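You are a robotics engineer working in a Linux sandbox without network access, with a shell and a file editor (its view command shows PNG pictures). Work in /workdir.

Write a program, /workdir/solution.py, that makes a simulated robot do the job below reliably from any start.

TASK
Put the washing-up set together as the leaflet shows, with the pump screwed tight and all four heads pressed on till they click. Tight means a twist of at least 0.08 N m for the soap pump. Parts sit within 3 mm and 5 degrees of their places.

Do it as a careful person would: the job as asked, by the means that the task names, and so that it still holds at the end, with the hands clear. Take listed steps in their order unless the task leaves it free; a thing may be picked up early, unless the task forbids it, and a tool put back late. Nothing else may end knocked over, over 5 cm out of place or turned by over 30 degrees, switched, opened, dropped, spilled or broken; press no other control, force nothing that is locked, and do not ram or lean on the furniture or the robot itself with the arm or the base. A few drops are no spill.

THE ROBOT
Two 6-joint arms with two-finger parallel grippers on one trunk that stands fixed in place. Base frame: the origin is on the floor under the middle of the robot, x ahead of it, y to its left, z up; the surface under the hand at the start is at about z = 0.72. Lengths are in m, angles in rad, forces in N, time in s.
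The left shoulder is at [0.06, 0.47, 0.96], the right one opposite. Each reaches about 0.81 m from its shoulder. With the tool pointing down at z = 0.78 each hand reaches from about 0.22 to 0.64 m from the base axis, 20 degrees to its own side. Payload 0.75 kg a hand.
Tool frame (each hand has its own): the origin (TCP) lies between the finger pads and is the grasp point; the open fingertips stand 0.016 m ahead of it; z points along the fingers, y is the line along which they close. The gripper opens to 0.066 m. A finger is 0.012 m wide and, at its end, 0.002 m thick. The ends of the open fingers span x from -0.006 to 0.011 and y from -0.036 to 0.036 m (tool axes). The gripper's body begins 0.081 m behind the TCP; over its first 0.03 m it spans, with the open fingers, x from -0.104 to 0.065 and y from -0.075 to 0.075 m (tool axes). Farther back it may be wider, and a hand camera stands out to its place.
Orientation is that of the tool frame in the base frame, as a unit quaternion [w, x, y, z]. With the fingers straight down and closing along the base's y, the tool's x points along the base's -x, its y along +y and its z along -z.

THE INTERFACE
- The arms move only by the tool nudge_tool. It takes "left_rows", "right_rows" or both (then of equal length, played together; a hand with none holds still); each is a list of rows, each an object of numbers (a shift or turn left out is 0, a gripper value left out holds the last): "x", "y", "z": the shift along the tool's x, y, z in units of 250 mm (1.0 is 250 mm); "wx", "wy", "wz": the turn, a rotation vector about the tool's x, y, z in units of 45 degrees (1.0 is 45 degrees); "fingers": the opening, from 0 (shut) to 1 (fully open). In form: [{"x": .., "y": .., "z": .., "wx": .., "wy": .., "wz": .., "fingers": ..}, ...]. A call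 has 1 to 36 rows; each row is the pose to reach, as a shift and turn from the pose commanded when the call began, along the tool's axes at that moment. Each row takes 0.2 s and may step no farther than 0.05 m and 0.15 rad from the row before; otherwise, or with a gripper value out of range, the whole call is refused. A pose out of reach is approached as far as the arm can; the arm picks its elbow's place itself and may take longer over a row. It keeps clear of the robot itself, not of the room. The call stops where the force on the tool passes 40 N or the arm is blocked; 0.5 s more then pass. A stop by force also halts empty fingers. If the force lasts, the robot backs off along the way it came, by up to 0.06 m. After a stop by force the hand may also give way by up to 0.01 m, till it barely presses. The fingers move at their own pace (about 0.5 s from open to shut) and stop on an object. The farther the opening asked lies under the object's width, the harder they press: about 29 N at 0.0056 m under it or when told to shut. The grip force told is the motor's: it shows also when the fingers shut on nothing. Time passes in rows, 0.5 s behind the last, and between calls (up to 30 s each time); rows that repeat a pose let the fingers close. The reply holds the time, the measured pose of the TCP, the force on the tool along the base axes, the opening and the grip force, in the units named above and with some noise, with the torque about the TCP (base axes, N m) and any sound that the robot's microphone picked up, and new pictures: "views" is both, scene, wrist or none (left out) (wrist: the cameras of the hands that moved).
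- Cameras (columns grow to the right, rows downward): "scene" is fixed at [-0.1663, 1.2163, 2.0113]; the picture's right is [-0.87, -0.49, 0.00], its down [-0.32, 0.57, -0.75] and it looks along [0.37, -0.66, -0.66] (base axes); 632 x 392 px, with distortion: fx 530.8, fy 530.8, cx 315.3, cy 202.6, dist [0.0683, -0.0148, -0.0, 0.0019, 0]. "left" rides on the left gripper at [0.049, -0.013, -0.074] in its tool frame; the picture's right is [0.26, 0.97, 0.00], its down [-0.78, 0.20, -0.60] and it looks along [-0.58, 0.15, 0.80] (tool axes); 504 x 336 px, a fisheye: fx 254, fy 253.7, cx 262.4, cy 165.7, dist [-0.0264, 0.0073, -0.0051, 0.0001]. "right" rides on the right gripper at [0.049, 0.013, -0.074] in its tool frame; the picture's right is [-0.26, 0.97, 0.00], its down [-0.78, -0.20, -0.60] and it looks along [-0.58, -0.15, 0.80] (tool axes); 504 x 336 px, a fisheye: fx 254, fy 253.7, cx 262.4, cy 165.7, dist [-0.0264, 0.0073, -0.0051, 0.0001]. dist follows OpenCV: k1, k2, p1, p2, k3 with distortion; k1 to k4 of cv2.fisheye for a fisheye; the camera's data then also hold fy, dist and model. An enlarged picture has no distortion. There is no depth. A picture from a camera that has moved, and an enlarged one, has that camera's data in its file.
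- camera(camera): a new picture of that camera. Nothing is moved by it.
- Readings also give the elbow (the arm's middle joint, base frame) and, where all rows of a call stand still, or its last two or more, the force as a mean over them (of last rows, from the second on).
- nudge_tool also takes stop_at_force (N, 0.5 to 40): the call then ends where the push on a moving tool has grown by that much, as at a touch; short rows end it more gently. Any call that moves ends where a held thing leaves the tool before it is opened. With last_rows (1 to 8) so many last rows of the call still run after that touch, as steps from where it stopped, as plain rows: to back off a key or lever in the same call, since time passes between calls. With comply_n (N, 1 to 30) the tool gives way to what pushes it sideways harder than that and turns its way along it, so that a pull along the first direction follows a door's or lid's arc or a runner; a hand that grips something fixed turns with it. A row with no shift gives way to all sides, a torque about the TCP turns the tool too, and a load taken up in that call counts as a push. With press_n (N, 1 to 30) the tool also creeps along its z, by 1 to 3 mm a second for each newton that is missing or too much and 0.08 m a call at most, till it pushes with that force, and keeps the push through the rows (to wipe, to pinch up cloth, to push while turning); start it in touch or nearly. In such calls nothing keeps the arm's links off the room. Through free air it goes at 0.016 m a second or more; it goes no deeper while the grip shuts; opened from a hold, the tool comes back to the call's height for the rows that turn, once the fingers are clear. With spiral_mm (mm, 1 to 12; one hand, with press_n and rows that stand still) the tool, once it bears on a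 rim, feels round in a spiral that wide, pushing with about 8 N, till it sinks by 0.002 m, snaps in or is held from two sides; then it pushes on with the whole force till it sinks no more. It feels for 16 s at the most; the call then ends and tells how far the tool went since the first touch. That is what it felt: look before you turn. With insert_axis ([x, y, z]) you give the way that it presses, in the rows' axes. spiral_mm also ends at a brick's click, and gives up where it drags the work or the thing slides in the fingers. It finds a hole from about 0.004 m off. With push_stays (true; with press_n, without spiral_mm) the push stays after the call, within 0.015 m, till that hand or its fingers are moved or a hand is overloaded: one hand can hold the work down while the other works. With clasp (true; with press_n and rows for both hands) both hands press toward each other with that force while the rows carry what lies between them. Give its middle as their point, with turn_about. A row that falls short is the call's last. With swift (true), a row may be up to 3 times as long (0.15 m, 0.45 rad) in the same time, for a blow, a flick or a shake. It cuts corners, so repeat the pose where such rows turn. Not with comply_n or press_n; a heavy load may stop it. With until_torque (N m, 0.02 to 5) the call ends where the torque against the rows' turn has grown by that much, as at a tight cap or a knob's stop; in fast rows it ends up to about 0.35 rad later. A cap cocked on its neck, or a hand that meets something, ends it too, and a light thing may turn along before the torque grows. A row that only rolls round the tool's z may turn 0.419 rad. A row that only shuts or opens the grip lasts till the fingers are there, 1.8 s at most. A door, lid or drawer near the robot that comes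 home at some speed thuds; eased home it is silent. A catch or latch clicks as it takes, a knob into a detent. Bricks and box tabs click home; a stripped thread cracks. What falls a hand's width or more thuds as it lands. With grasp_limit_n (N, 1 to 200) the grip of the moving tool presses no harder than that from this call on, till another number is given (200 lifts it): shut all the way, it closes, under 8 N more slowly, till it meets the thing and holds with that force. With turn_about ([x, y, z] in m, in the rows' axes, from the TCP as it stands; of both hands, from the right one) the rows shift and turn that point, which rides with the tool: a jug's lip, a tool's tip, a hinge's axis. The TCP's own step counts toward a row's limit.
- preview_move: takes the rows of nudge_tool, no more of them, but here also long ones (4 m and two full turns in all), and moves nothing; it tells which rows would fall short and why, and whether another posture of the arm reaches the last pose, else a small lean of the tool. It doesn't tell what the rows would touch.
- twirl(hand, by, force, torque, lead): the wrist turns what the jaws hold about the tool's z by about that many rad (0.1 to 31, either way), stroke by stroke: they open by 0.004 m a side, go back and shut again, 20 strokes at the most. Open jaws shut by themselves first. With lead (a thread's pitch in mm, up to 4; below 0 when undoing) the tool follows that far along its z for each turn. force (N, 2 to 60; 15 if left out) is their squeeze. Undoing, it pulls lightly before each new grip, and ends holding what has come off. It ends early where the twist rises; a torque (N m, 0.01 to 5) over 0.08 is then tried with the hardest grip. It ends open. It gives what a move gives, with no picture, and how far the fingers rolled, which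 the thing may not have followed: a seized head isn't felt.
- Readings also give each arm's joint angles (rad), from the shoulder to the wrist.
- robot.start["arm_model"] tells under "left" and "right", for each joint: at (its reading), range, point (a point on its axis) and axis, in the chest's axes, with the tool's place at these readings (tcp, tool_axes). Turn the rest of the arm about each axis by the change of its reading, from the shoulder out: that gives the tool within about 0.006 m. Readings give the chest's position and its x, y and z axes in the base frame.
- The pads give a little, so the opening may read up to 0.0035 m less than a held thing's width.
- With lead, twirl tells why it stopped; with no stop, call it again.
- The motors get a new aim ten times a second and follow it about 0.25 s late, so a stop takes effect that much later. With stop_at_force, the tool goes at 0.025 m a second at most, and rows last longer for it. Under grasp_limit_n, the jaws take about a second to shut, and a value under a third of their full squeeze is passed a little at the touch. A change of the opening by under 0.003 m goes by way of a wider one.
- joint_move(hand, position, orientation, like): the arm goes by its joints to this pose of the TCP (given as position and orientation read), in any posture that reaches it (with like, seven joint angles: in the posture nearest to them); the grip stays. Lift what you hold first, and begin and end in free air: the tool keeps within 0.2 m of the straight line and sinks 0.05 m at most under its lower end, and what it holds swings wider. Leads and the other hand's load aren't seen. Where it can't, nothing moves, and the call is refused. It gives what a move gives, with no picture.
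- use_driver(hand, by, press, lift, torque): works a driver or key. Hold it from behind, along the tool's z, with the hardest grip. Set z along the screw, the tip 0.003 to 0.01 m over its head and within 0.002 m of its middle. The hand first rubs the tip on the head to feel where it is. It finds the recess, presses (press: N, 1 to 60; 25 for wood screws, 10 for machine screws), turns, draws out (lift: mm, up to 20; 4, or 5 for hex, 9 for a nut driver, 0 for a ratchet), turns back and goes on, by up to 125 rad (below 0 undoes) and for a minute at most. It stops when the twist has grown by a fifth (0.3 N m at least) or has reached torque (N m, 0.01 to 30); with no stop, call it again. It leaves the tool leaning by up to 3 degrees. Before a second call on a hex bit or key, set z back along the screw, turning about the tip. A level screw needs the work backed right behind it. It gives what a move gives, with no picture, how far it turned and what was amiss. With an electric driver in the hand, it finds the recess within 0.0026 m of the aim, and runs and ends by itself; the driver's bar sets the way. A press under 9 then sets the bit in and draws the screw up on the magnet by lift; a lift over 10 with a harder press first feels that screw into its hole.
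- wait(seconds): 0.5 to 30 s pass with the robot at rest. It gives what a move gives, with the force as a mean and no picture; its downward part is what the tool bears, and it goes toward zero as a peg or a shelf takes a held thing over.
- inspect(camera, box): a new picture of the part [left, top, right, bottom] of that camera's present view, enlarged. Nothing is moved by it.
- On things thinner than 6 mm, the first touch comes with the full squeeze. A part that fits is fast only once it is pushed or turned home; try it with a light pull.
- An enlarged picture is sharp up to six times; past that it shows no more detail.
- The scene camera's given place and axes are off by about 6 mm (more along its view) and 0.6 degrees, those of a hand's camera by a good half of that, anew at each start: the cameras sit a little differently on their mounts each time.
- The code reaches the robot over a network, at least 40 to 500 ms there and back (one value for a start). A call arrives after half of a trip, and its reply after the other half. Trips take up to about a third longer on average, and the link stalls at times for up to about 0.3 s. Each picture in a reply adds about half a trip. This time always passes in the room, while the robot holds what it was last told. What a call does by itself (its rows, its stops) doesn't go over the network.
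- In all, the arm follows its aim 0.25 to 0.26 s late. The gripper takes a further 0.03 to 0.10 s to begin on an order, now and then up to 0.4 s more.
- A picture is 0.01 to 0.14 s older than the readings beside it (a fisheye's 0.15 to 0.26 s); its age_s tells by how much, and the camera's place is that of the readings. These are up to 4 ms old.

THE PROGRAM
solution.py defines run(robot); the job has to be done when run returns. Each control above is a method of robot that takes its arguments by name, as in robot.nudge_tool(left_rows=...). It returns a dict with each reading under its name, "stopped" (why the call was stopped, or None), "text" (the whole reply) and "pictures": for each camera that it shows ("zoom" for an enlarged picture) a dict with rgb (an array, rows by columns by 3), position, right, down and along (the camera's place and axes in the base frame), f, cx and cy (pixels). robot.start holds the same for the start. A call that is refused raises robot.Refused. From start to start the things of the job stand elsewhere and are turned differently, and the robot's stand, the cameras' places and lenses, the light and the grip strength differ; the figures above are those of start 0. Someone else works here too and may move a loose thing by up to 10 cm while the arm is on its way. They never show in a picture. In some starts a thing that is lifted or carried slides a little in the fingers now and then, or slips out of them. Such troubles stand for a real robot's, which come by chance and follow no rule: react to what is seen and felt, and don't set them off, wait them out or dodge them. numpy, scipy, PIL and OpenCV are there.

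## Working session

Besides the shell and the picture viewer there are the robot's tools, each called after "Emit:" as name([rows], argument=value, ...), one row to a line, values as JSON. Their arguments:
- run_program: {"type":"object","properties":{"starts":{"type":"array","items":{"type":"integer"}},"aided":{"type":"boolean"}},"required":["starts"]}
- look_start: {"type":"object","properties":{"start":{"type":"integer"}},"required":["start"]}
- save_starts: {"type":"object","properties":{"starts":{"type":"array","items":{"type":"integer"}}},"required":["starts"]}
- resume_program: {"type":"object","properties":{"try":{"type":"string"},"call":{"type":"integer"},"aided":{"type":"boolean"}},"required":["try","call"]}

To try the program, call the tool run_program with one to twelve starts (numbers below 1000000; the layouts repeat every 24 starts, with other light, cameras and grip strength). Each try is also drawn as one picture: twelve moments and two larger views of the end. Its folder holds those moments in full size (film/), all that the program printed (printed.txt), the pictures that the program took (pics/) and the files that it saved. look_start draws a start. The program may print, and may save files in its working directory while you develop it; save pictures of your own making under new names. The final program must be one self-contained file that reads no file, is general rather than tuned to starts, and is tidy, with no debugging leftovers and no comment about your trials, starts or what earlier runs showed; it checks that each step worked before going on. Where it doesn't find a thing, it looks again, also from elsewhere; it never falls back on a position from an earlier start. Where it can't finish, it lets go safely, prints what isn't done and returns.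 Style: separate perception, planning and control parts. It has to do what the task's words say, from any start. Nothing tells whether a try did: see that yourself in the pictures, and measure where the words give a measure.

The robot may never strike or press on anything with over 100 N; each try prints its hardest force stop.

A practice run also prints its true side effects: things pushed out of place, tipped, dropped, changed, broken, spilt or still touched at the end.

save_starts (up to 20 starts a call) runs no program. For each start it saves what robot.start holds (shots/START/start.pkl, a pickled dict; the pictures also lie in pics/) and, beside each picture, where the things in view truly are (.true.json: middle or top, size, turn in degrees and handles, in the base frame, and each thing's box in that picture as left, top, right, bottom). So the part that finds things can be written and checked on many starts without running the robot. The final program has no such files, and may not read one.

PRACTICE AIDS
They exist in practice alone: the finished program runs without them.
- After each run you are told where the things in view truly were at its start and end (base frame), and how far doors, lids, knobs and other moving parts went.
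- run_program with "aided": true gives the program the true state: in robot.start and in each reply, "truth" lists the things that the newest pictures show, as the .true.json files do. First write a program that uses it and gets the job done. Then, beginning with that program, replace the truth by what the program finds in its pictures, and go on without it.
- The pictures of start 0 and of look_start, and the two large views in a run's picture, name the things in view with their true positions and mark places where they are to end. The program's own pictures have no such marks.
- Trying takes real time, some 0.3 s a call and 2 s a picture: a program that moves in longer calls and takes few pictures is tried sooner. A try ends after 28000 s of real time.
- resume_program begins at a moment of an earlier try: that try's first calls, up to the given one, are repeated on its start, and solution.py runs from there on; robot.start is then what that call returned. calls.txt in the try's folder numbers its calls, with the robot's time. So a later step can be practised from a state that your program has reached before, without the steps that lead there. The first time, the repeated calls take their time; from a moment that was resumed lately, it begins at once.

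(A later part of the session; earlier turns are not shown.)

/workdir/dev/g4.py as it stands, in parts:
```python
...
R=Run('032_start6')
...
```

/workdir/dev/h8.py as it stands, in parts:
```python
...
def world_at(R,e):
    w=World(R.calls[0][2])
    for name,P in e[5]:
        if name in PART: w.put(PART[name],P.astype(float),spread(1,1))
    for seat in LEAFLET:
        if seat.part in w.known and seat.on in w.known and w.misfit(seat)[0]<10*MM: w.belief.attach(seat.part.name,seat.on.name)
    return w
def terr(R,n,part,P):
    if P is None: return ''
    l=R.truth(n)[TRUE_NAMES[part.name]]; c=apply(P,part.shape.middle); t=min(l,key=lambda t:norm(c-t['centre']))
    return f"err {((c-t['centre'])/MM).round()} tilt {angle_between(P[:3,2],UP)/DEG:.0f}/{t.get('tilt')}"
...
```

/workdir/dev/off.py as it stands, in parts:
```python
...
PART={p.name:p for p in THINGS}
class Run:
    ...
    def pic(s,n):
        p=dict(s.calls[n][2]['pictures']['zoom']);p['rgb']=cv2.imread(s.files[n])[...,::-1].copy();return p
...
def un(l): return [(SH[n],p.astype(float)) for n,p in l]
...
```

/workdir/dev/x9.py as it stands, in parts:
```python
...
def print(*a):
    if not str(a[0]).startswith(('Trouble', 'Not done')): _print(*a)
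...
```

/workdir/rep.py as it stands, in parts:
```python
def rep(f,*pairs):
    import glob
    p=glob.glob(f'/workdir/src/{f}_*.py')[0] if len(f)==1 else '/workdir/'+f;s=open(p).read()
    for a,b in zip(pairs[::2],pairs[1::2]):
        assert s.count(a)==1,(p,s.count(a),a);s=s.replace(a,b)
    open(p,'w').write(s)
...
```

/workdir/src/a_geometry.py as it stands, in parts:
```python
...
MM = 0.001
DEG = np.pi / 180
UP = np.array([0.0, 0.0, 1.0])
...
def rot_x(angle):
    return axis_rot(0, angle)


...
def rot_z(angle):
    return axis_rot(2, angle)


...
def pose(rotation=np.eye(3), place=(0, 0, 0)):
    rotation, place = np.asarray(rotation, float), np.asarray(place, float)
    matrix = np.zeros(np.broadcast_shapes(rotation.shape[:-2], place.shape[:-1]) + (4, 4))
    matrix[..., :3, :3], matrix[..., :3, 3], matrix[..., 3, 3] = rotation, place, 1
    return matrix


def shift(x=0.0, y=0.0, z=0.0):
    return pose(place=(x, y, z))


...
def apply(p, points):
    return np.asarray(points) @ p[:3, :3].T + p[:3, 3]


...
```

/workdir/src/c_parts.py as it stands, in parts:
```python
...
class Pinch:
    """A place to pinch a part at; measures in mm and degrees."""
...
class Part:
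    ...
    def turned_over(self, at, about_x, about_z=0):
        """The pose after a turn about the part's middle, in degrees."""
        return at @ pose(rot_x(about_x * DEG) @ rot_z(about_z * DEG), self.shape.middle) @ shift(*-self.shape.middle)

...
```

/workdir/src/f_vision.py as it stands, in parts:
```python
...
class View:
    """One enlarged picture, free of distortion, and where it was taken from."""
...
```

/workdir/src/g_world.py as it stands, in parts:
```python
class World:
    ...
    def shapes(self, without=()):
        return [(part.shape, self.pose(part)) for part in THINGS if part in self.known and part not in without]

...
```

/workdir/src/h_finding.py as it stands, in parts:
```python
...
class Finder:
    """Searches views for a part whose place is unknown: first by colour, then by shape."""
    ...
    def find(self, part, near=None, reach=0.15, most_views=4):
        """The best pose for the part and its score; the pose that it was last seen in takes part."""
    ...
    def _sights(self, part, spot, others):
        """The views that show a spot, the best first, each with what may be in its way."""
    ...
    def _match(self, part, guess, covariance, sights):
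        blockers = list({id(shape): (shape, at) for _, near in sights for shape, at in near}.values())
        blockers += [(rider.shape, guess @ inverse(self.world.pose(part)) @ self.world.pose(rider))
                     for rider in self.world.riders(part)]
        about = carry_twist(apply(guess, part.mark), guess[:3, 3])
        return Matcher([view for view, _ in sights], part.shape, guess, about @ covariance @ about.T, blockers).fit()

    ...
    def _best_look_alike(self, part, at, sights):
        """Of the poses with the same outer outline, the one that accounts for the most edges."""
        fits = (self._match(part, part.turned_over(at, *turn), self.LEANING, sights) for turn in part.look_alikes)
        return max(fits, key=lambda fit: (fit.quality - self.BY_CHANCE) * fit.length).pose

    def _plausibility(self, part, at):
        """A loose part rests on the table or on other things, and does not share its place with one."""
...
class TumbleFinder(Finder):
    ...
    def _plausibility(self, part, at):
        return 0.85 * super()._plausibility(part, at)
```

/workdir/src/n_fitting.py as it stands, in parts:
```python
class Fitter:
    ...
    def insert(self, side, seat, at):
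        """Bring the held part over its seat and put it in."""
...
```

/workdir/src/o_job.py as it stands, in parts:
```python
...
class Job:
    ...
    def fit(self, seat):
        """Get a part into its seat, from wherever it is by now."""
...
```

```bash
cd /workdir && python dev/h8.py 036_start35 533; cat src/c_parts.py; cat dev/off.py
```

```text
533 dispenser 2 Finder 0.66 err [11.  2. -1.] tilt 90/90 1s
533 dispenser 2 TumbleFinder 0.56 err [11.  2. -1.] tilt 90/90 5s


TABLE = 0.72
BOARD_THICKNESS = 9 * MM
SOCKETS = {"teal": (-65, 45), "orange": (0, 45), "purple": (65, 45)}
SLOTS = (-11, 28)
COLLAR_EDGE = 76 * MM                           # from the end of the pump's tube
TABLE_BACK, TABLE_HALF_WIDTH = 0.33, 0.6        # from midway between the boards, as is the leaflet
LEAFLET_FOOT, LEAFLET_HALF_WIDTH, LEAFLET_SLOPE = 0.132, 0.215, 1.6
BASE_FRONT, BASE_TOP = 0.19, 0.835              # the robot's own base
LOOKS = {                                       # warmth, tint, brightness, roughness: means and deviations
    "table": ((0.24, -0.07, 0.1, -4.7), (0.13, 0.03, 0.18, 0.6)),
    "beech": ((0.31, -0.01, 0.0, -4.4), (0.17, 0.04, 0.33, 0.8)),
    "walnut": ((0.19, 0.04, 0.0, -4.3), (0.18, 0.03, 0.20, 0.6)),
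    "stone": ((-0.14, -0.04, 0.0, -4.2), (0.08, 0.03, 0.36, 0.8)),
    "white": ((0.02, -0.04, 0.1, -4.0), (0.11, 0.04, 0.32, 0.8)),
    "black": ((0.04, -0.03, -0.7, -3.1), (0.18, 0.04, 0.45, 0.7)),
    "chrome": ((0.07, -0.03, 0.0, -2.9), (0.13, 0.035, 0.40, 0.6)),
    "tube": ((-0.06, -0.03, 0.5, -3.6), (0.08, 0.03, 0.28, 1.0)),
    "bristle": ((0.13, -0.06, -0.1, -2.7), (0.13, 0.045, 0.37, 0.35)),
    "wood": ((0.63, -0.09, 0.0, -3.3), (0.12, 0.04, 0.40, 0.8)),
    "blue": ((-0.56, -0.23, 0.0, -3.9), (0.14, 0.05, 0.40, 0.8)),
    "green": ((0.03, -0.55, -0.3, -3.5), (0.12, 0.15, 0.35, 0.8)),
    "mint": ((-0.03, -0.25, 0.1, -4.0), (0.16, 0.06, 0.40, 0.9)),
    "pink": ((0.13, 0.38, 0.1, -4.0), (0.14, 0.06, 0.40, 0.8)),
    "yellow": ((0.61, -0.33, 0.2, -3.8), (0.15, 0.05, 0.40, 0.8)),
    "teal": ((-0.26, -0.48, -0.1, -3.1), (0.17, 0.15, 0.40, 0.7)),
    "orange": ((0.88, 0.00, -0.1, -3.0), (0.26, 0.08, 0.40, 0.7)),
    "purple": ((-0.10, 0.39, -0.1, -3.1), (0.14, 0.15, 0.40, 0.7)),
}
GROUND = {"table": 4, "beech": 1, "walnut": 1}


def rounded_box(colour, half_x, half_y, radius, height, fillet):
    insets = [(fillet * (1 - np.cos(a)), fillet * (1 - np.sin(a))) for a in np.linspace(0, np.pi / 2, 4)]
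    insets += [(height - z, d) for z, d in reversed(insets)]
    return [colour] + [ring(z, half_x - d, half_y - d, radius - d + 0.01, steps=3) for z, d in insets]


def stand_shape():
    slab = ["stone", ring(2.5, 100, 70, 14.3), ring(20, 99.9, 69.9, 14.3),
            ring(20, 68.85, 30.9, 0.01, (0, -27)), ring(11.9, 68.85, 30.9, 0.01, (0, -27))]
    return Shape(slab, *[turned("stone", (13.45, 20), (13.55, 55.3), (10.8, 55.3), (10.4, 20), centre=at)
                         for at in SOCKETS.values()])


def holder_shape():
    box = ["white"] + [ring(z, 68 - d, 30 - d, 4 - d, steps=4)
                       for z, d in ((0, 0), (61.6, 0), (61.6, 2.5), (3.8, 2.5))]
    ribs = [block("white", *sorted((x + a * 2, x + a * 3.6)), *sorted((b * 27.5, b * 25.3)), 3.8, 61)
            for x in SLOTS for a in (-1, 1) for b in (-1, 1)]
    return Shape(box, *ribs)


def divider_shape():
    half = [(26.4, 0), (26.4, 59), (12.8, 59), (11, 78)]
    outline = half + [(-x, z) for x, z in reversed(half)]
    return Shape(["green"] + [np.array([(x, y, z) for x, z in outline]) * MM for y in (1.5, -1.5)])


def dispenser_shape():
    neck = [ring(z, r, steps=3) for r, z in ((11.9, 88), (11.9, 101), (8.2, 101), (8.2, 70))]
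    return Shape(rounded_box("mint", 24, 24, 8.7, 88, 2.8) + neck)


def pump_shape():
    return Shape(turned("tube", (3, 0), (3, 89), "chrome", (12.9, 89), (12.9, 76), (15.3, 76),
                        (15.3, 92.2), (14.2, 93.3), (3.4, 93.3), (3.4, 115)))


def pump_head_shape():
    return Shape(turned("black", (10.1, 0), (10.1, 11), (11, 12), (11, 19), (10, 20)),
                 block("black", -3.7, 3.7, -31.8, -10.3, 14, 20), spacing=1 * MM)


def handle_shape(colour):
    return Shape(turned("wood", (9, 0), (9, 78), colour, (9, 100), (4.9, 100), (4.9, 110), (3.9, 111)))


def board_shape(colour, *fittings):
    return Shape([colour, ring(0, 140, 130, 15), ring(9, 140, 130, 15)], *fittings, spacing=4 * MM)


@dataclass
class Pinch:
    """A place to pinch a part at; measures in mm and degrees."""
    height: float
    width: float
    angles: tuple                   # from where the fingers may come: 0 is from the top, 180 from below
    turn: float = 0                 # of the closing line, from the part's y
    x: float = 0
    y: float = 0
    cost: float = 0
    firm: bool = True               # good enough for fitting the part
    sink: float = 0                 # how much farther the fingertips then go, to touch what a flat part lies on


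@dataclass(eq=False)
class Part:
    """A thing on the table. Its frame has the origin under its foot and z upward."""
    name: str
    shape: Shape
    fold: int                       # it looks the same this often in a turn about z; 0 if round
    rests: tuple = ((0, 0),)        # the (tilt, spin) in degrees that it can lie in, the best first
    pinches: tuple = ()
    clarity: float = 0.4            # the least share of its edges that a picture of it shows
    reversible: bool = False        # it looks the same upside down
    look_alikes: tuple = ()         # turns (about x, about z) in degrees that leave its outer outline about the same

    @cached_property
    def symmetries(self):
        return pose(rot_z(np.linspace(0, 2 * np.pi, self.fold or 24, endpoint=False)))

    @cached_property
    def cloud(self):
        return self.shape.scatter(int(self.shape.areas.sum() / (1.4 * MM) ** 2))[0]

    @property
    def spots(self):
        return self.shape.spots

    @cached_property
    def telling_colours(self):
        return set(self.shape.colours) - {"wood", "tube"}

    @cached_property
    def telling_points(self):
        points, _, colours = self.spots
        return points[np.isin(colours, list(self.telling_colours))]

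    @cached_property
    def mark(self):
        return self.telling_points.mean(axis=0)

    @cached_property
    def mark_size(self):
        return np.sqrt(self.telling_points.var(axis=0).mean())

    def nearest_like(self, goal, at):
        """Of the poses that look the same as the goal, the one that is least turned from this one."""
        if not self.fold:
            return pose(rot_between(at[:3, 2], goal[:3, 2]) @ at[:3, :3], goal[:3, 3])
        return max(goal @ self.symmetries, key=lambda like: np.sum(like[:3, :3] * at[:3, :3]))

    def distance_beside(self, at, points):
        """How far points lie beside the rectangle under the upright part."""
        beyond = np.abs(apply(inverse(at), points)[..., :2]) - self.shape.corners.max(axis=0)[:2]
        return norm(np.maximum(beyond, 0), axis=-1)

    def turned_over(self, at, about_x, about_z=0):
        """The pose after a turn about the part's middle, in degrees."""
        return at @ pose(rot_x(about_x * DEG) @ rot_z(about_z * DEG), self.shape.middle) @ shift(*-self.shape.middle)

    def resting(self, rest, yaw, spot, floor=TABLE):
        """The pose in which it lies on the floor with its mark over the spot."""
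        rotation = rot_z(yaw) @ rot_x(rest[0] * DEG) @ rot_z(rest[1] * DEG)
        place = np.r_[spot[:2] - (rotation @ self.mark)[:2], floor - (self.shape.corners @ rotation[2]).min()]
        return pose(rotation, place)


def sponge_block(colour):
    pinches = [Pinch(z, width, angles, turn, cost=cost, firm=z > 50) for width, turn in ((46, 0), (29, 90))
               for z, angles, cost in ((72, (0, 130), 0), (55, (0, 180), 0.1), (30, (0, 180), 0.1), (13, (50, 180), 0))]
    return Part(f"{colour} block", Shape(rounded_box(colour, 14.5, 23, 4, 85, 4)), 2,
                ((0, 0), (90, 90), (90, 0)), pinches, clarity=0.6, reversible=True)


def brush_head(colour, lying_tilt, pinches, *top):
    shape = Shape(turned(colour, (5.2, 12), (5.2, 1.5), (7, 0), (12, 0), (12, 20), *top))
    return Part(f"{colour} head", shape, 0, ((0, 0), (lying_tilt, 0), (180, 0)),
                [*pinches, Pinch(10, 24, (90, 180), cost=0.2)], clarity=0.5)


STAND = Part("stand", stand_shape(), 1, pinches=[Pinch(38, 27, (0, 60), turn, y=45) for turn in range(0, 360, 15)])
HOLDER = Part("holder", holder_shape(), 1, ((0, 0), (90, 0), (90, 180), (180, 0)), [
    Pinch(46, 60, (-70, 70)), *[Pinch(46, 60, (-70, 70), 0, x, cost=0.7, firm=False) for x in (-35, 35)],
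    *[Pinch(51, 2.5, (-50, 50), 90, x, cost=1.5, firm=False) for x in (-66.7, 66.7)],
    Pinch(15, 60, (110, 250), cost=1, firm=False)],
    look_alikes=tuple(itertools.product((0, 90, 180, 270), (0, 180))))
DIVIDERS = [Part(f"divider {n}", divider_shape(), 2, ((90, 0), (0, 0)), [
    Pinch(67, 3, (0, 90)), Pinch(45, 3, (0, 180), cost=0.3), Pinch(25, 3, (60, 180), cost=0.3),
    Pinch(28, 52.8, (50, 130), 90, y=5.5, cost=1, firm=False, sink=6)], clarity=0.5) for n in (1, 2)]
DISPENSER = Part("dispenser", dispenser_shape(), 4, ((0, 0), (90, 0)), [
    Pinch(73, 48, (0, 110)), Pinch(45, 48, (0, 180), cost=0.1), Pinch(28, 48, (50, 180), cost=0.2)], clarity=0.48)
PUMP = Part("pump", pump_shape(), 0, ((90, 0), (80, 0)), [
    Pinch(85, 31, (0, 150)), Pinch(104, 7, (0, 100), cost=0.6, firm=False),
    Pinch(62, 6, (80, 150), cost=0.3, firm=False), Pinch(22, 6, (60, 180), cost=2, firm=False)])
PUMP_HEAD = Part("pump head", pump_head_shape(), 1, ((0, 0), (30, 0), (180, 0), (90, 77), (90, -77)), [
    Pinch(12, 21.5, (-180, 170), 90), Pinch(16, 43, (-180, 170), y=-10.4, cost=1, firm=False),
    *[Pinch(12, 21.5, (-180, 170), 90 + skew, cost=abs(skew) / 60, firm=False) for skew in (-35, -20, 20, 35)]])
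BLOCKS = {colour: sponge_block(colour) for colour in ("blue", "pink")}
HANDLES = {colour: Part(f"{colour} handle", handle_shape(colour), 0, ((0, 0), (90, 0)), [
    Pinch(86, 18, (0, 120)), Pinch(55, 18, (0, 180), cost=0.2)], clarity=0.55) for colour in SOCKETS}
HEADS = {
    "teal": brush_head("teal", 90, [Pinch(38, 36, (0, 180)), Pinch(54, 36, (0, 180), cost=0.2)],
                       (2, 20), (2, 25), "bristle", (17.6, 25), (17.6, 67), (2.2, 67), "teal", (2.2, 70)),
    "orange": brush_head("orange", 85, [Pinch(30, 42, (0, 180))], (20, 25), (20, 31), "bristle", (23, 51)),
    "purple": brush_head("purple", 90, [Pinch(36, 38, (0, 180)), Pinch(50, 38, (0, 180), cost=0.2)],
                         "yellow", (14, 20), (19, 24), (19, 58), (17.9, 62), (15, 64.9), (11, 66)),
}
BEECH = Part("beech board", board_shape(
    "beech", *[block("beech", x + a, x + a + 6, -120, -20, 9, 20.5) for x in (-105, -45) for a in (-8.1, 2.1)],
    turned("beech", (10.9, 9), (10.9, 59), (3.7, 59), (3.7, 9), centre=(100, -95))), 1)
WALNUT = Part("walnut board", board_shape(
    "walnut", *[turned("walnut", (14.8, 9), (14.8, 34), (10.6, 34), (10.6, 9), centre=(95, y)) for y in (-80, 0, 80)]), 1)
LOOSE = [DISPENSER, *BLOCKS.values(), *DIVIDERS, HOLDER, HANDLES["teal"], HANDLES["purple"], HEADS["purple"],
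         HANDLES["orange"], HEADS["teal"], HEADS["orange"], PUMP_HEAD, PUMP]       # the easiest to tell apart first
THINGS = [STAND, WALNUT, BEECH, *LOOSE]
THICKNESSES = {BEECH: BOARD_THICKNESS, WALNUT: BOARD_THICKNESS, STAND: 20 * MM}


@dataclass(eq=False)
class Seat:
    """Where a part belongs on another; measures in mm and degrees."""
    part: Part
    on: Part
    place: tuple
    ledges: tuple                   # the heights over its place at which it can catch on the way down
    play: float                     # how far off it may come in
    turn: float = 0
    joint: str = "loose"            # or "click" or "screw"
    proud: float = 0                # how far over its place it rests till it is pressed or screwed home

    @property
    def hover(self):
        return (self.ledges[0] + 20) * MM

    @property
    def roomy(self):
        """Whether the part can stand in its seat and yet be too far from its place."""
        return self.joint == "loose" and self.play > 2


LEAFLET = [
    Seat(HOLDER, STAND, (0, -27, 12), (8,), 0.9),
    *[Seat(divider, HOLDER, (x, 0, 3.8), (58,), 0.5, 90) for divider, x in zip(DIVIDERS, SLOTS)],
    Seat(DISPENSER, HOLDER, (-39, 0, 3.8), (78, 58), 2.5),
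    Seat(PUMP, DISPENSER, (0, 0, 13.6), (87, 12), 0.8, joint="screw", proud=9),
    Seat(PUMP_HEAD, PUMP, (0, 0, 105), (10,), 0.8, joint="click", proud=5),
    Seat(BLOCKS["blue"], HOLDER, (47.5, 0, 3.8), (78, 58), 2.5),
    Seat(BLOCKS["pink"], HOLDER, (8.5, 0, 3.8), (88, 78, 58), 2.5),
    *[Seat(HANDLES[colour], STAND, (*at, 20), (35,), 1.5) for colour, at in SOCKETS.items()],
    *[Seat(HEADS[colour], HANDLES[colour], (0, 0, 100), (11,), 1.5, joint="click", proud=5) for colour in SOCKETS]]
SEATS = {seat.part: seat for seat in LEAFLET}
"""offline helpers: load a try, rebuild views, draw overlays"""
import sys,pickle,glob,json,os
os.environ['OPENBLAS_NUM_THREADS']='1'
exec(''.join(open(f).read() for f in sorted(glob.glob('/workdir/src/*.py')))+open('/workdir/dev/harness.py').read())
sys.path.insert(0,'/workdir/tmp');from mont import mont;from plot import plot
SH={p.name:p.shape for p in THINGS};SH.update({'f+':FINGERS[1],'f-':FINGERS[-1],'tips':OPEN_FINGERTIPS,**{s:a.body for s,a in ARMS.items()}})
PART={p.name:p for p in THINGS}
class Run:
    def __init__(s,name):
        s.dir='/workdir/runs/'+name;L=pickle.load(open(s.dir+'/log.pkl','rb'));s.L=L
        s.calls={e[1]:e[2:] for e in L if e[0]=='call'};s.fits=[e[1] for e in L if e[0]=='fit']
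        s.shots=[n for n,c in s.calls.items() if c[0]=='inspect']
        s.files=dict(zip(s.shots[::-1],sorted(glob.glob(s.dir+'/pics/*_zoom.png'),key=lambda f:-int(os.path.basename(f).split('_')[0]))))
    def pic(s,n):
        p=dict(s.calls[n][2]['pictures']['zoom']);p['rgb']=cv2.imread(s.files[n])[...,::-1].copy();return p
    def view(s,e): return View(s.pic(e['n']),e['cam'],un(e['hands']))
    def truth(s,upto=10**9):
        T={}
        for n,c in s.calls.items():
            if n>upto: break
            seen={}
            for t in c[2].get('truth') or []: seen.setdefault(t['name'],[]).append(t)
            for k,v in seen.items():
                if len(v)>=len(T.get(k,[])):T[k]=v
        return T
def un(l): return [(SH[n],p.astype(float)) for n,p in l]
def bright(rgb):
    im=rgb[...,::-1].astype(float);return np.ascontiguousarray(np.clip((im/np.percentile(im,99))**.75*245,0,255).astype('uint8'))
def draw(v,items,text='',sc=1,blockers=()):
    im=cv2.resize(bright(v.rgb),None,fx=sc,fy=sc,interpolation=cv2.INTER_CUBIC)
    for sh,P,*col in items:
        o=Outline(v,sh,P,[b for b in blockers if b[0] is not sh])
        if not len(o.index): continue
        d,w=o.match(3)
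        for p,ww in zip(o.pixels,w): cv2.circle(im,tuple((((p+.5)*sc-.5)*16).round().astype(int)),14,col[0] if col else (0,0,255) if ww<.3 else (255,0,0),-1,cv2.LINE_AA,4)
    cv2.putText(im,text,(3,20),0,.7,(0,0,0),4);cv2.putText(im,text,(3,20),0,.7,(0,255,255),2)
    return im
def shot(R,n,sc=1):
    F=[e for e in R.fits if e['n']==n]
    if not F:
        return draw(View(R.pic(n),np.eye(4),[]),[],str(n),sc)
    v=R.view(F[0])
    return draw(v,[(SH[e['shape']],v.pose@inverse(e['cam'])@e['pose']) for e in F],f"{n}{F[0]['side'][0]} "+' '.join(f"{e['q']:.2f}" for e in F),sc,un(F[-1]['blockers']))
class Replay:
    """world + eyes fed from a log; goto(n) gives the view of call n"""
    def __init__(s,R):
        s.R=R;s.start=copy.deepcopy(R.calls[0][2])
        for p in s.start['pictures'].values(): p['rgb']=np.zeros((336,504,3),np.uint8)
        s.w=World(s.start);s.e=Eyes(s,s.w)
        globals()['REC']=s;s.n=0;s.truth=R.truth()
    def inspect(s,**k): return {'pictures':{'zoom':s.R.pic(s.n)}}
    def goto(s,n):
        s.n=n;k=max(i for i,c in s.R.calls.items() if i<n and 'left_position' in c[2]);s.w.read(s.R.calls[k][2])
        s.side=s.R.calls[n][1]['camera'];return s.e.shoot(s.side,(0,0,1,1))
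def fitdims(build,p,free,obs,reaches=(6,5,4,3,3,3),prior=1.):
    "obs: [view, pose, guess, cov, blockers]"
    p=dict(p);p0=np.array([p[k] for k in free])
    for reach in reaches:
        sh=build(**p);dX=[]
        for k in free:
            s2=build(**{**p,k:p[k]+1e-4});dd,j=cKDTree(s2.edge_points).query(sh.edge_points);dX.append((s2.edge_points[j]-sh.edge_points)/1e-4*(dd<2e-5)[:,None])
        H=np.eye(len(free))/prior**2;g=-H@(np.array([p[k] for k in free])-p0);rs=[]
        for o in obs:
            v,P,G,C,B=o;ol=Outline(v,sh,P,B);S=np.linalg.inv(C)
            if ol.lengths.sum()<30: continue
            for it in range(3):
                ol.put(P);d,w=ol.match(reach);J=np.einsum('ij,ijk->ik',ol.normals,ol.flow);q=(w*ol.lengths).sum()/ol.lengths.sum();w=w*ol.lengths/20
                A=np.linalg.inv(J.T@(J*w[:,None])+S);b=J.T@(w*d)-S@twist_between(G,P)
                if it<2: P=moved(P,A@b)
            o[1]=P;rs.append((np.sqrt((w*d*d).sum()/w.sum()),q))
            K=np.stack([(J[:,:3]*(x[ol.index]@P[:3,:3].T)).sum(1) for x in dX],1);Bm=K.T@(J*w[:,None])
            H=H+K.T@(K*w[:,None])-Bm@A@Bm.T;g+=K.T@(w*d)-Bm@A@b
        for k,x in zip(free,np.linalg.solve(H,g)):p[k]+=x
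    print(' '.join(f'{k}={p[k]:.2f}({s:.2f})' for k,s in zip(free,np.sqrt(np.diag(np.linalg.inv(H))))),np.mean(rs,0),len(rs))
    return p
def dfl(f):
    import inspect;return {k:v.default for k,v in inspect.signature(f).parameters.items()}
def runs(pat): return sorted((os.path.basename(d) for d in glob.glob('/workdir/runs/'+pat)),key=lambda d:(d[:3],int(d.split('start')[1])))
def state(run,tag,k=0):
    R=run if isinstance(run,Run) else Run(run);st=[e[2] for e in R.L if e[0]=='state' and e[1]==tag][k]
    start=copy.deepcopy(R.calls[0][2]);last=[e for e in R.L if e[0]=='call' and e[1]<=st['n'] and 'left_position' in e[4]][-1][4]
    start.update({k:v for k,v in last.items() if k!='pictures'});w=World(start)
    w.belief.nodes={k:Node(**v) for k,v in st['nodes'].items()};w.belief.covariance=st['cov']
    w.known={PART[k] for k in st['known']};w.held={s:PART[k] for s,k in st['held'].items()};w.joints=st['joints'];w.st=st
    return w
```

View /workdir/tmp/a.png

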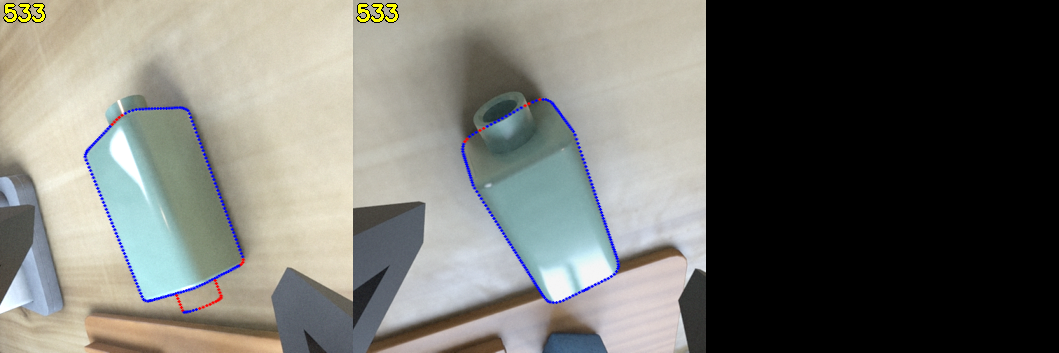

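```bash
cd /workdir && cat rep.py && python - <<'E'
from rep import *
rep('c','''    look_alikes: tuple = ()         # turns (about x, about z) in degrees that leave its outer outline about the same''','''    look_alikes: tuple = ()         # ways to turn it over that leave its outer outline about the same''',
'''    def turned_over(self, at, about_x, about_z=0):
        """The pose after a turn about the part's middle, in degrees."""
        return at @ pose(rot_x(about_x * DEG) @ rot_z(about_z * DEG), self.shape.middle) @ shift(*-self.shape.middle)''',
'''    def turned_over(self, at, about_x, about_z=0, pivot_height=None):
        """The pose after a turn, in degrees, about the part's middle or the point of its axis so many mm up."""
        pivot = self.shape.middle if pivot_height is None else UP * pivot_height * MM
        return at @ pose(rot_x(about_x * DEG) @ rot_z(about_z * DEG), pivot) @ shift(*-pivot)''',
'''Pinch(28, 48, (50, 180), cost=0.2)], clarity=0.48)''','''Pinch(28, 48, (50, 180), cost=0.2)],
    clarity=0.48, look_alikes=((0, 0), (180, 0, 44)))''')
rep('h','''        return max(fits, key=lambda fit: (fit.quality - self.BY_CHANCE) * fit.length).pose''',
'''        return max(fits, key=lambda fit: (fit.quality - self.BY_CHANCE) * fit.length
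                   * self._plausibility(part, fit.pose)).pose''')
E
cat > dev/h9.py <<'E'
# replay close-up FINDs of a part: GLOB part
import sys; sys.path.insert(0,'/workdir/dev')
from h8 import *
part=PART[sys.argv[2]]
for r in sum((runs(g) for g in sys.argv[1].split(',')),[]):
    try: R=Run(r)
    except Exception: continue
    for e in [e for e in R.L if e[0]=='find' and e[2]==part.name and len(e[4])<5]:
        n=e[1]; w=world_at(R,e); 
        try: views=[View(R.pic(k),P,un(h)) for k,P,h in e[4]]
        except Exception: continue
        F=Finder(w,views); at,sc=F.find(part)
        if at is None: print(r,n,'none'); continue
        s=F._sights(part,apply(at,part.mark),w.shapes([part]))[:4]
        fs=[F._match(part,part.turned_over(at,*t),F.LEANING,s) for t in part.look_alikes]
        print(r,n,len(views),round(sc,2),terr(R,n,part,at),[(round(f.quality,2),round((f.quality-.35)*f.length*1000)) for f in fs][:8],flush=True)
E
python dev/h9.py '03[2-6]*' dispenser 2>&1 | sed 's/np.float[0-9]*//g' | cut -c1-150
```

```text
def rep(f,*pairs):
    import glob
    p=glob.glob(f'/workdir/src/{f}_*.py')[0] if len(f)==1 else '/workdir/'+f;s=open(p).read()
    for a,b in zip(pairs[::2],pairs[1::2]):
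        assert s.count(a)==1,(p,s.count(a),a);s=s.replace(a,b)
    open(p,'w').write(s)
def cut(f,a,b,new):
    "replace from marker a up to (not including) marker b; b None = to the end"
    import glob
    p=glob.glob(f'/workdir/src/{f}_*.py')[0] if len(f)==1 else '/workdir/'+f;s=open(p).read()
    assert s.count(a)==1,(p,s.count(a),a);i=s.index(a);j=len(s) if b is None else s.index(b,i+1)
    open(p,'w').write(s[:i]+new+s[j:])
032_start0 222 2 0.59 err [ 5. -0. -0.] tilt 90/90 [((0.78), 325), ((0.76), 264)]
032_start2 229 2 0.56 err [ 3.  1. -0.] tilt 10/10 [((0.67), 261), ((0.79), 227)]
032_start4 338 2 0.56 err [3. 1. 1.] tilt 0/0 [((0.73), 314), ((0.82), 253)]
032_start5 74 2 0.6 err [-4.  4.  1.] tilt 0/0 [((0.7), 279), ((0.78), 218)]
032_start5 345 2 0.61 err [-6.  7.  0.] tilt 0/0 [((0.72), 301), ((0.77), 229)]
032_start6 300 2 0.6 err [ 5. -1. -0.] tilt 0/0 [((0.72), 301), ((0.81), 238)]
032_start8 324 2 0.59 err [ 0. -8.  0.] tilt 0/0 [((0.74), 275), ((0.82), 242)]
032_start9 74 2 0.64 err [ 1. -3.  1.] tilt 0/0 [((0.75), 328), ((0.85), 264)]
032_start9 327 2 0.56 err [ 3. -4.  0.] tilt 0/0 [((0.65), 250), ((0.75), 214)]
033_start10 130 2 0.71 err [ 3. -5. -0.] tilt 74/74 [((0.87), 328), ((0.67), 220)]
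033_start10 348 2 0.68 err [ 5. -3.  0.] tilt 90/90 [((0.83), 339), ((0.66), 223)]
033_start11 389 2 0.66 err [-2. -1. -1.] tilt 90/90 [((0.81), 326), ((0.82), 286)]
033_start12 305 2 0.65 err [-9.  3. -0.] tilt 90/90 [((0.79), 309), ((0.6), 181)]
033_start13 306 2 0.58 err [ 1.  3. -0.] tilt 0/0 [((0.69), 268), ((0.8), 230)]
033_start14 280 2 0.62 err [-2.  2.  1.] tilt 0/0 [((0.78), 318), ((0.87), 273)]
033_start15 305 2 0.47 err [ 5. -4.  1.] tilt 0/0 [((0.61), 195), ((0.7), 155)]
033_start16 237 2 0.6 err [-3.  3.  0.] tilt 0/0 [((0.73), 295), ((0.77), 219)]
033_start18 235 2 0.63 err [ 1. -5.  0.] tilt 0/0 [((0.73), 293), ((0.8), 233)]
034_start25 253 2 0.55 err [6. 2. 0.] tilt 0/0 [((0.73), 288), ((0.9), 260)]
034_start27 267 2 0.59 err [-3.  1.  0.] tilt 0/0 [((0.72), 291), ((0.82), 237)]
034_start30 291 2 0.6 err [ 5. -2.  1.] tilt 0/0 [((0.75), 322), ((0.84), 258)]
034_start31 74 2 0.59 err [ 6. -3.  0.] tilt 0/0 [((0.71), 283), ((0.82), 242)]
034_start31 278 2 0.48 err [ 6. -2.  1.] tilt 0/0 [((0.6), 180), ((0.72), 170)]
034_start32 256 2 0.64 err [-1. -6.  0.] tilt 0/0 [((0.78), 305), ((0.85), 230)]
034_start37 316 2 0.61 err [1. 4. 1.] tilt 0/0 [((0.73), 299), ((0.83), 244)]
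034_start41 253 2 0.62 err [ 6. -9.  1.] tilt 0/0 [((0.74), 309), ((0.82), 235)]
034_start43 231 2 0.72 err [-3. -5. -0.] tilt 90/90 [((0.85), 295), ((0.59), 175)]
035_start24 241 2 0.66 err [ 5. -0. -1.] tilt 90/90 [((0.78), 346), ((0.75), 256)]
035_start26 225 2 0.5 err [2. 1. 0.] tilt 10/10 [((0.63), 225), ((0.76), 208)]
035_start28 338 2 0.59 err [3. 1. 0.] tilt 0/0 [((0.7), 276), ((0.77), 229)]
035_start28 368 4 0.25 err [  7. 437. -65.] tilt 83/155 [((0.4), 18), ((0.4), 14)]
035_start28 417 4 0.33 err [ 58. 173. -57.] tilt 85/155 [((0.45), 34), ((0.46), 47)]
035_start28 422 2 0.35 err [ 67. 307. -57.] tilt 98/155 [((0.7), 27), ((0.24), -26)]
035_start28 470 4 0.31 err [  13. -283.  -62.] tilt 72/155 [((0.47), 15), ((0.41), 18)]
035_start28 474 2 0.26 err [ 36. -21. -41.] tilt 87/155 [((0.68), 75), ((0.37), 6)]
035_start28 522 4 0.22 err [ -4. -37. -42.] tilt 91/155 [((0.34), -9), ((0.34), -13)]
035_start28 570 4 0.24 err [ -57. -121.  -65.] tilt 90/155 [((0.39), 14), ((0.29), -37)]
035_start28 618 4 0.25 err [-10.  -2. -45.] tilt 87/155 [((0.36), 15), ((0.32), -45)]
035_start29 74 2 0.58 err [-5.  3.  1.] tilt 0/0 [((0.69), 269), ((0.79), 222)]
035_start29 349 2 0.6 err [-6.  6.  0.] tilt 0/0 [((0.76), 335), ((0.88), 274)]
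035_start33 74 2 0.54 err [ 2. -2.  1.] tilt 0/0 [((0.63), 232), ((0.7), 185)]
035_start33 315 2 0.61 err [ 2. -4.  0.] tilt 0/0 [((0.72), 297), ((0.8), 238)]
035_start38 295 2 0.53 err [-3.  3.  2.] tilt 1/0 [((0.66), 225), ((0.73), 175)]
035_start42 230 2 0.61 err [ 2. -3.  2.] tilt 0/0 [((0.71), 286), ((0.79), 224)]
035_start49 255 2 0.53 err [ 5.  2. -1.] tilt 0/0 [((0.66), 228), ((0.76), 177)]
035_start55 74 2 0.63 err [ 6. -3. -0.] tilt 0/0 [((0.73), 305), ((0.8), 227)]
035_start55 286 2 0.61 err [ 5. -3.  1.] tilt 0/0 [((0.75), 327), ((0.87), 274)]
035_start67 225 2 0.64 err [-4. -5. -0.] tilt 89/90 [((0.79), 261), ((0.55), 144)]
036_start34 74 2 0.63 err [ 4. -5. -1.] tilt 75/74 [((0.77), 269), ((0.62), 174)]
036_start34 288 2 0.6 err [ 4. -3.  0.] tilt 90/90 [((0.78), 279), ((0.52), 132)]
036_start35 533 2 0.65 err [-1. -1. -1.] tilt 90/90 [((0.78), 307), ((0.8), 275)]
036_start36 298 2 0.28 err [-4. -0. -5.] tilt 88/90 [((0.46), 37), ((0.31), -16)]
036_start36 306 4 0.57 err [-6.  1. -2.] tilt 90/90 [((0.69), 449), ((0.58), 308)]
036_start36 310 2 0.65 err [-7.  2. -1.] tilt 90/90 [((0.79), 313), ((0.61), 188)]
036_start36 346 2 0.58 err [-7.  1.  0.] tilt 90/90 [((0.71), 257), ((0.53), 127)]
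036_start36 380 2 0.62 err [-6.  2. -2.] tilt 90/90 [((0.76), 289), ((0.59), 173)]
036_start39 335 2 0.58 err [ 5. -3.  1.] tilt 0/0 [((0.75), 303), ((0.88), 243)]
036_start39 367 4 0.64 err [ 3. -3. -1.] tilt 90/90 [((0.82), 389), ((0.84), 285)]
036_start39 371 2 0.63 err [ 2. -3. -0.] tilt 90/90 [((0.76), 307), ((0.76), 262)]
036_start39 479 2 0.21 err [ 81. -54. -25.] tilt 91/180 [((0.28), -30), ((0.23), -71)]
036_start39 487 4 0.71 err [ 1. -3.  0.] tilt 180/180 [((0.88), 562), ((0.57), 348)]
036_start39 487 4 0.71 err [ 1. -3.  0.] tilt 180/180 [((0.88), 562), ((0.57), 348)]
036_start39 491 2 0.59 err [ 1. -4.  1.] tilt 180/180 [((0.77), 229), ((0.49), 110)]
036_start40 322 2 0.54 err [-2.  2.  0.] tilt 0/0 [((0.66), 245), ((0.75), 209)]
036_start40 359 2 0.57 err [-2.  2.  0.] tilt 0/0 [((0.7), 271), ((0.79), 232)]
036_start48 299 2 0.66 err [ 5. -0. -0.] tilt 90/90 [((0.79), 351), ((0.76), 262)]
036_start48 335 2 0.68 err [ 5. -0. -0.] tilt 90/90 [((0.8), 363), ((0.77), 273)]
036_start48 367 4 0.69 err [ 5.  0. -1.] tilt 90/90 [((0.82), 694), ((0.77), 551)]
036_start48 371 2 0.67 err [ 5.  0. -0.] tilt 90/90 [((0.8), 333), ((0.75), 258)]
036_start50 345 2 0.44 err [ 4. -0. -1.] tilt 10/10 [((0.53), 148), ((0.67), 159)]
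036_start51 478 2 0.64 err [-2.  2. -0.] tilt 0/0 [((0.74), 310), ((0.83), 245)]
036_start52 437 2 0.63 err [2. 1. 1.] tilt 0/0 [((0.76), 334), ((0.83), 260)]
036_start53 74 2 0.62 err [-4.  3.  0.] tilt 0/0 [((0.74), 311), ((0.84), 251)]
036_start53 441 2 0.58 err [-5.  5. -1.] tilt 0/0 [((0.74), 263), ((0.83), 198)]
```

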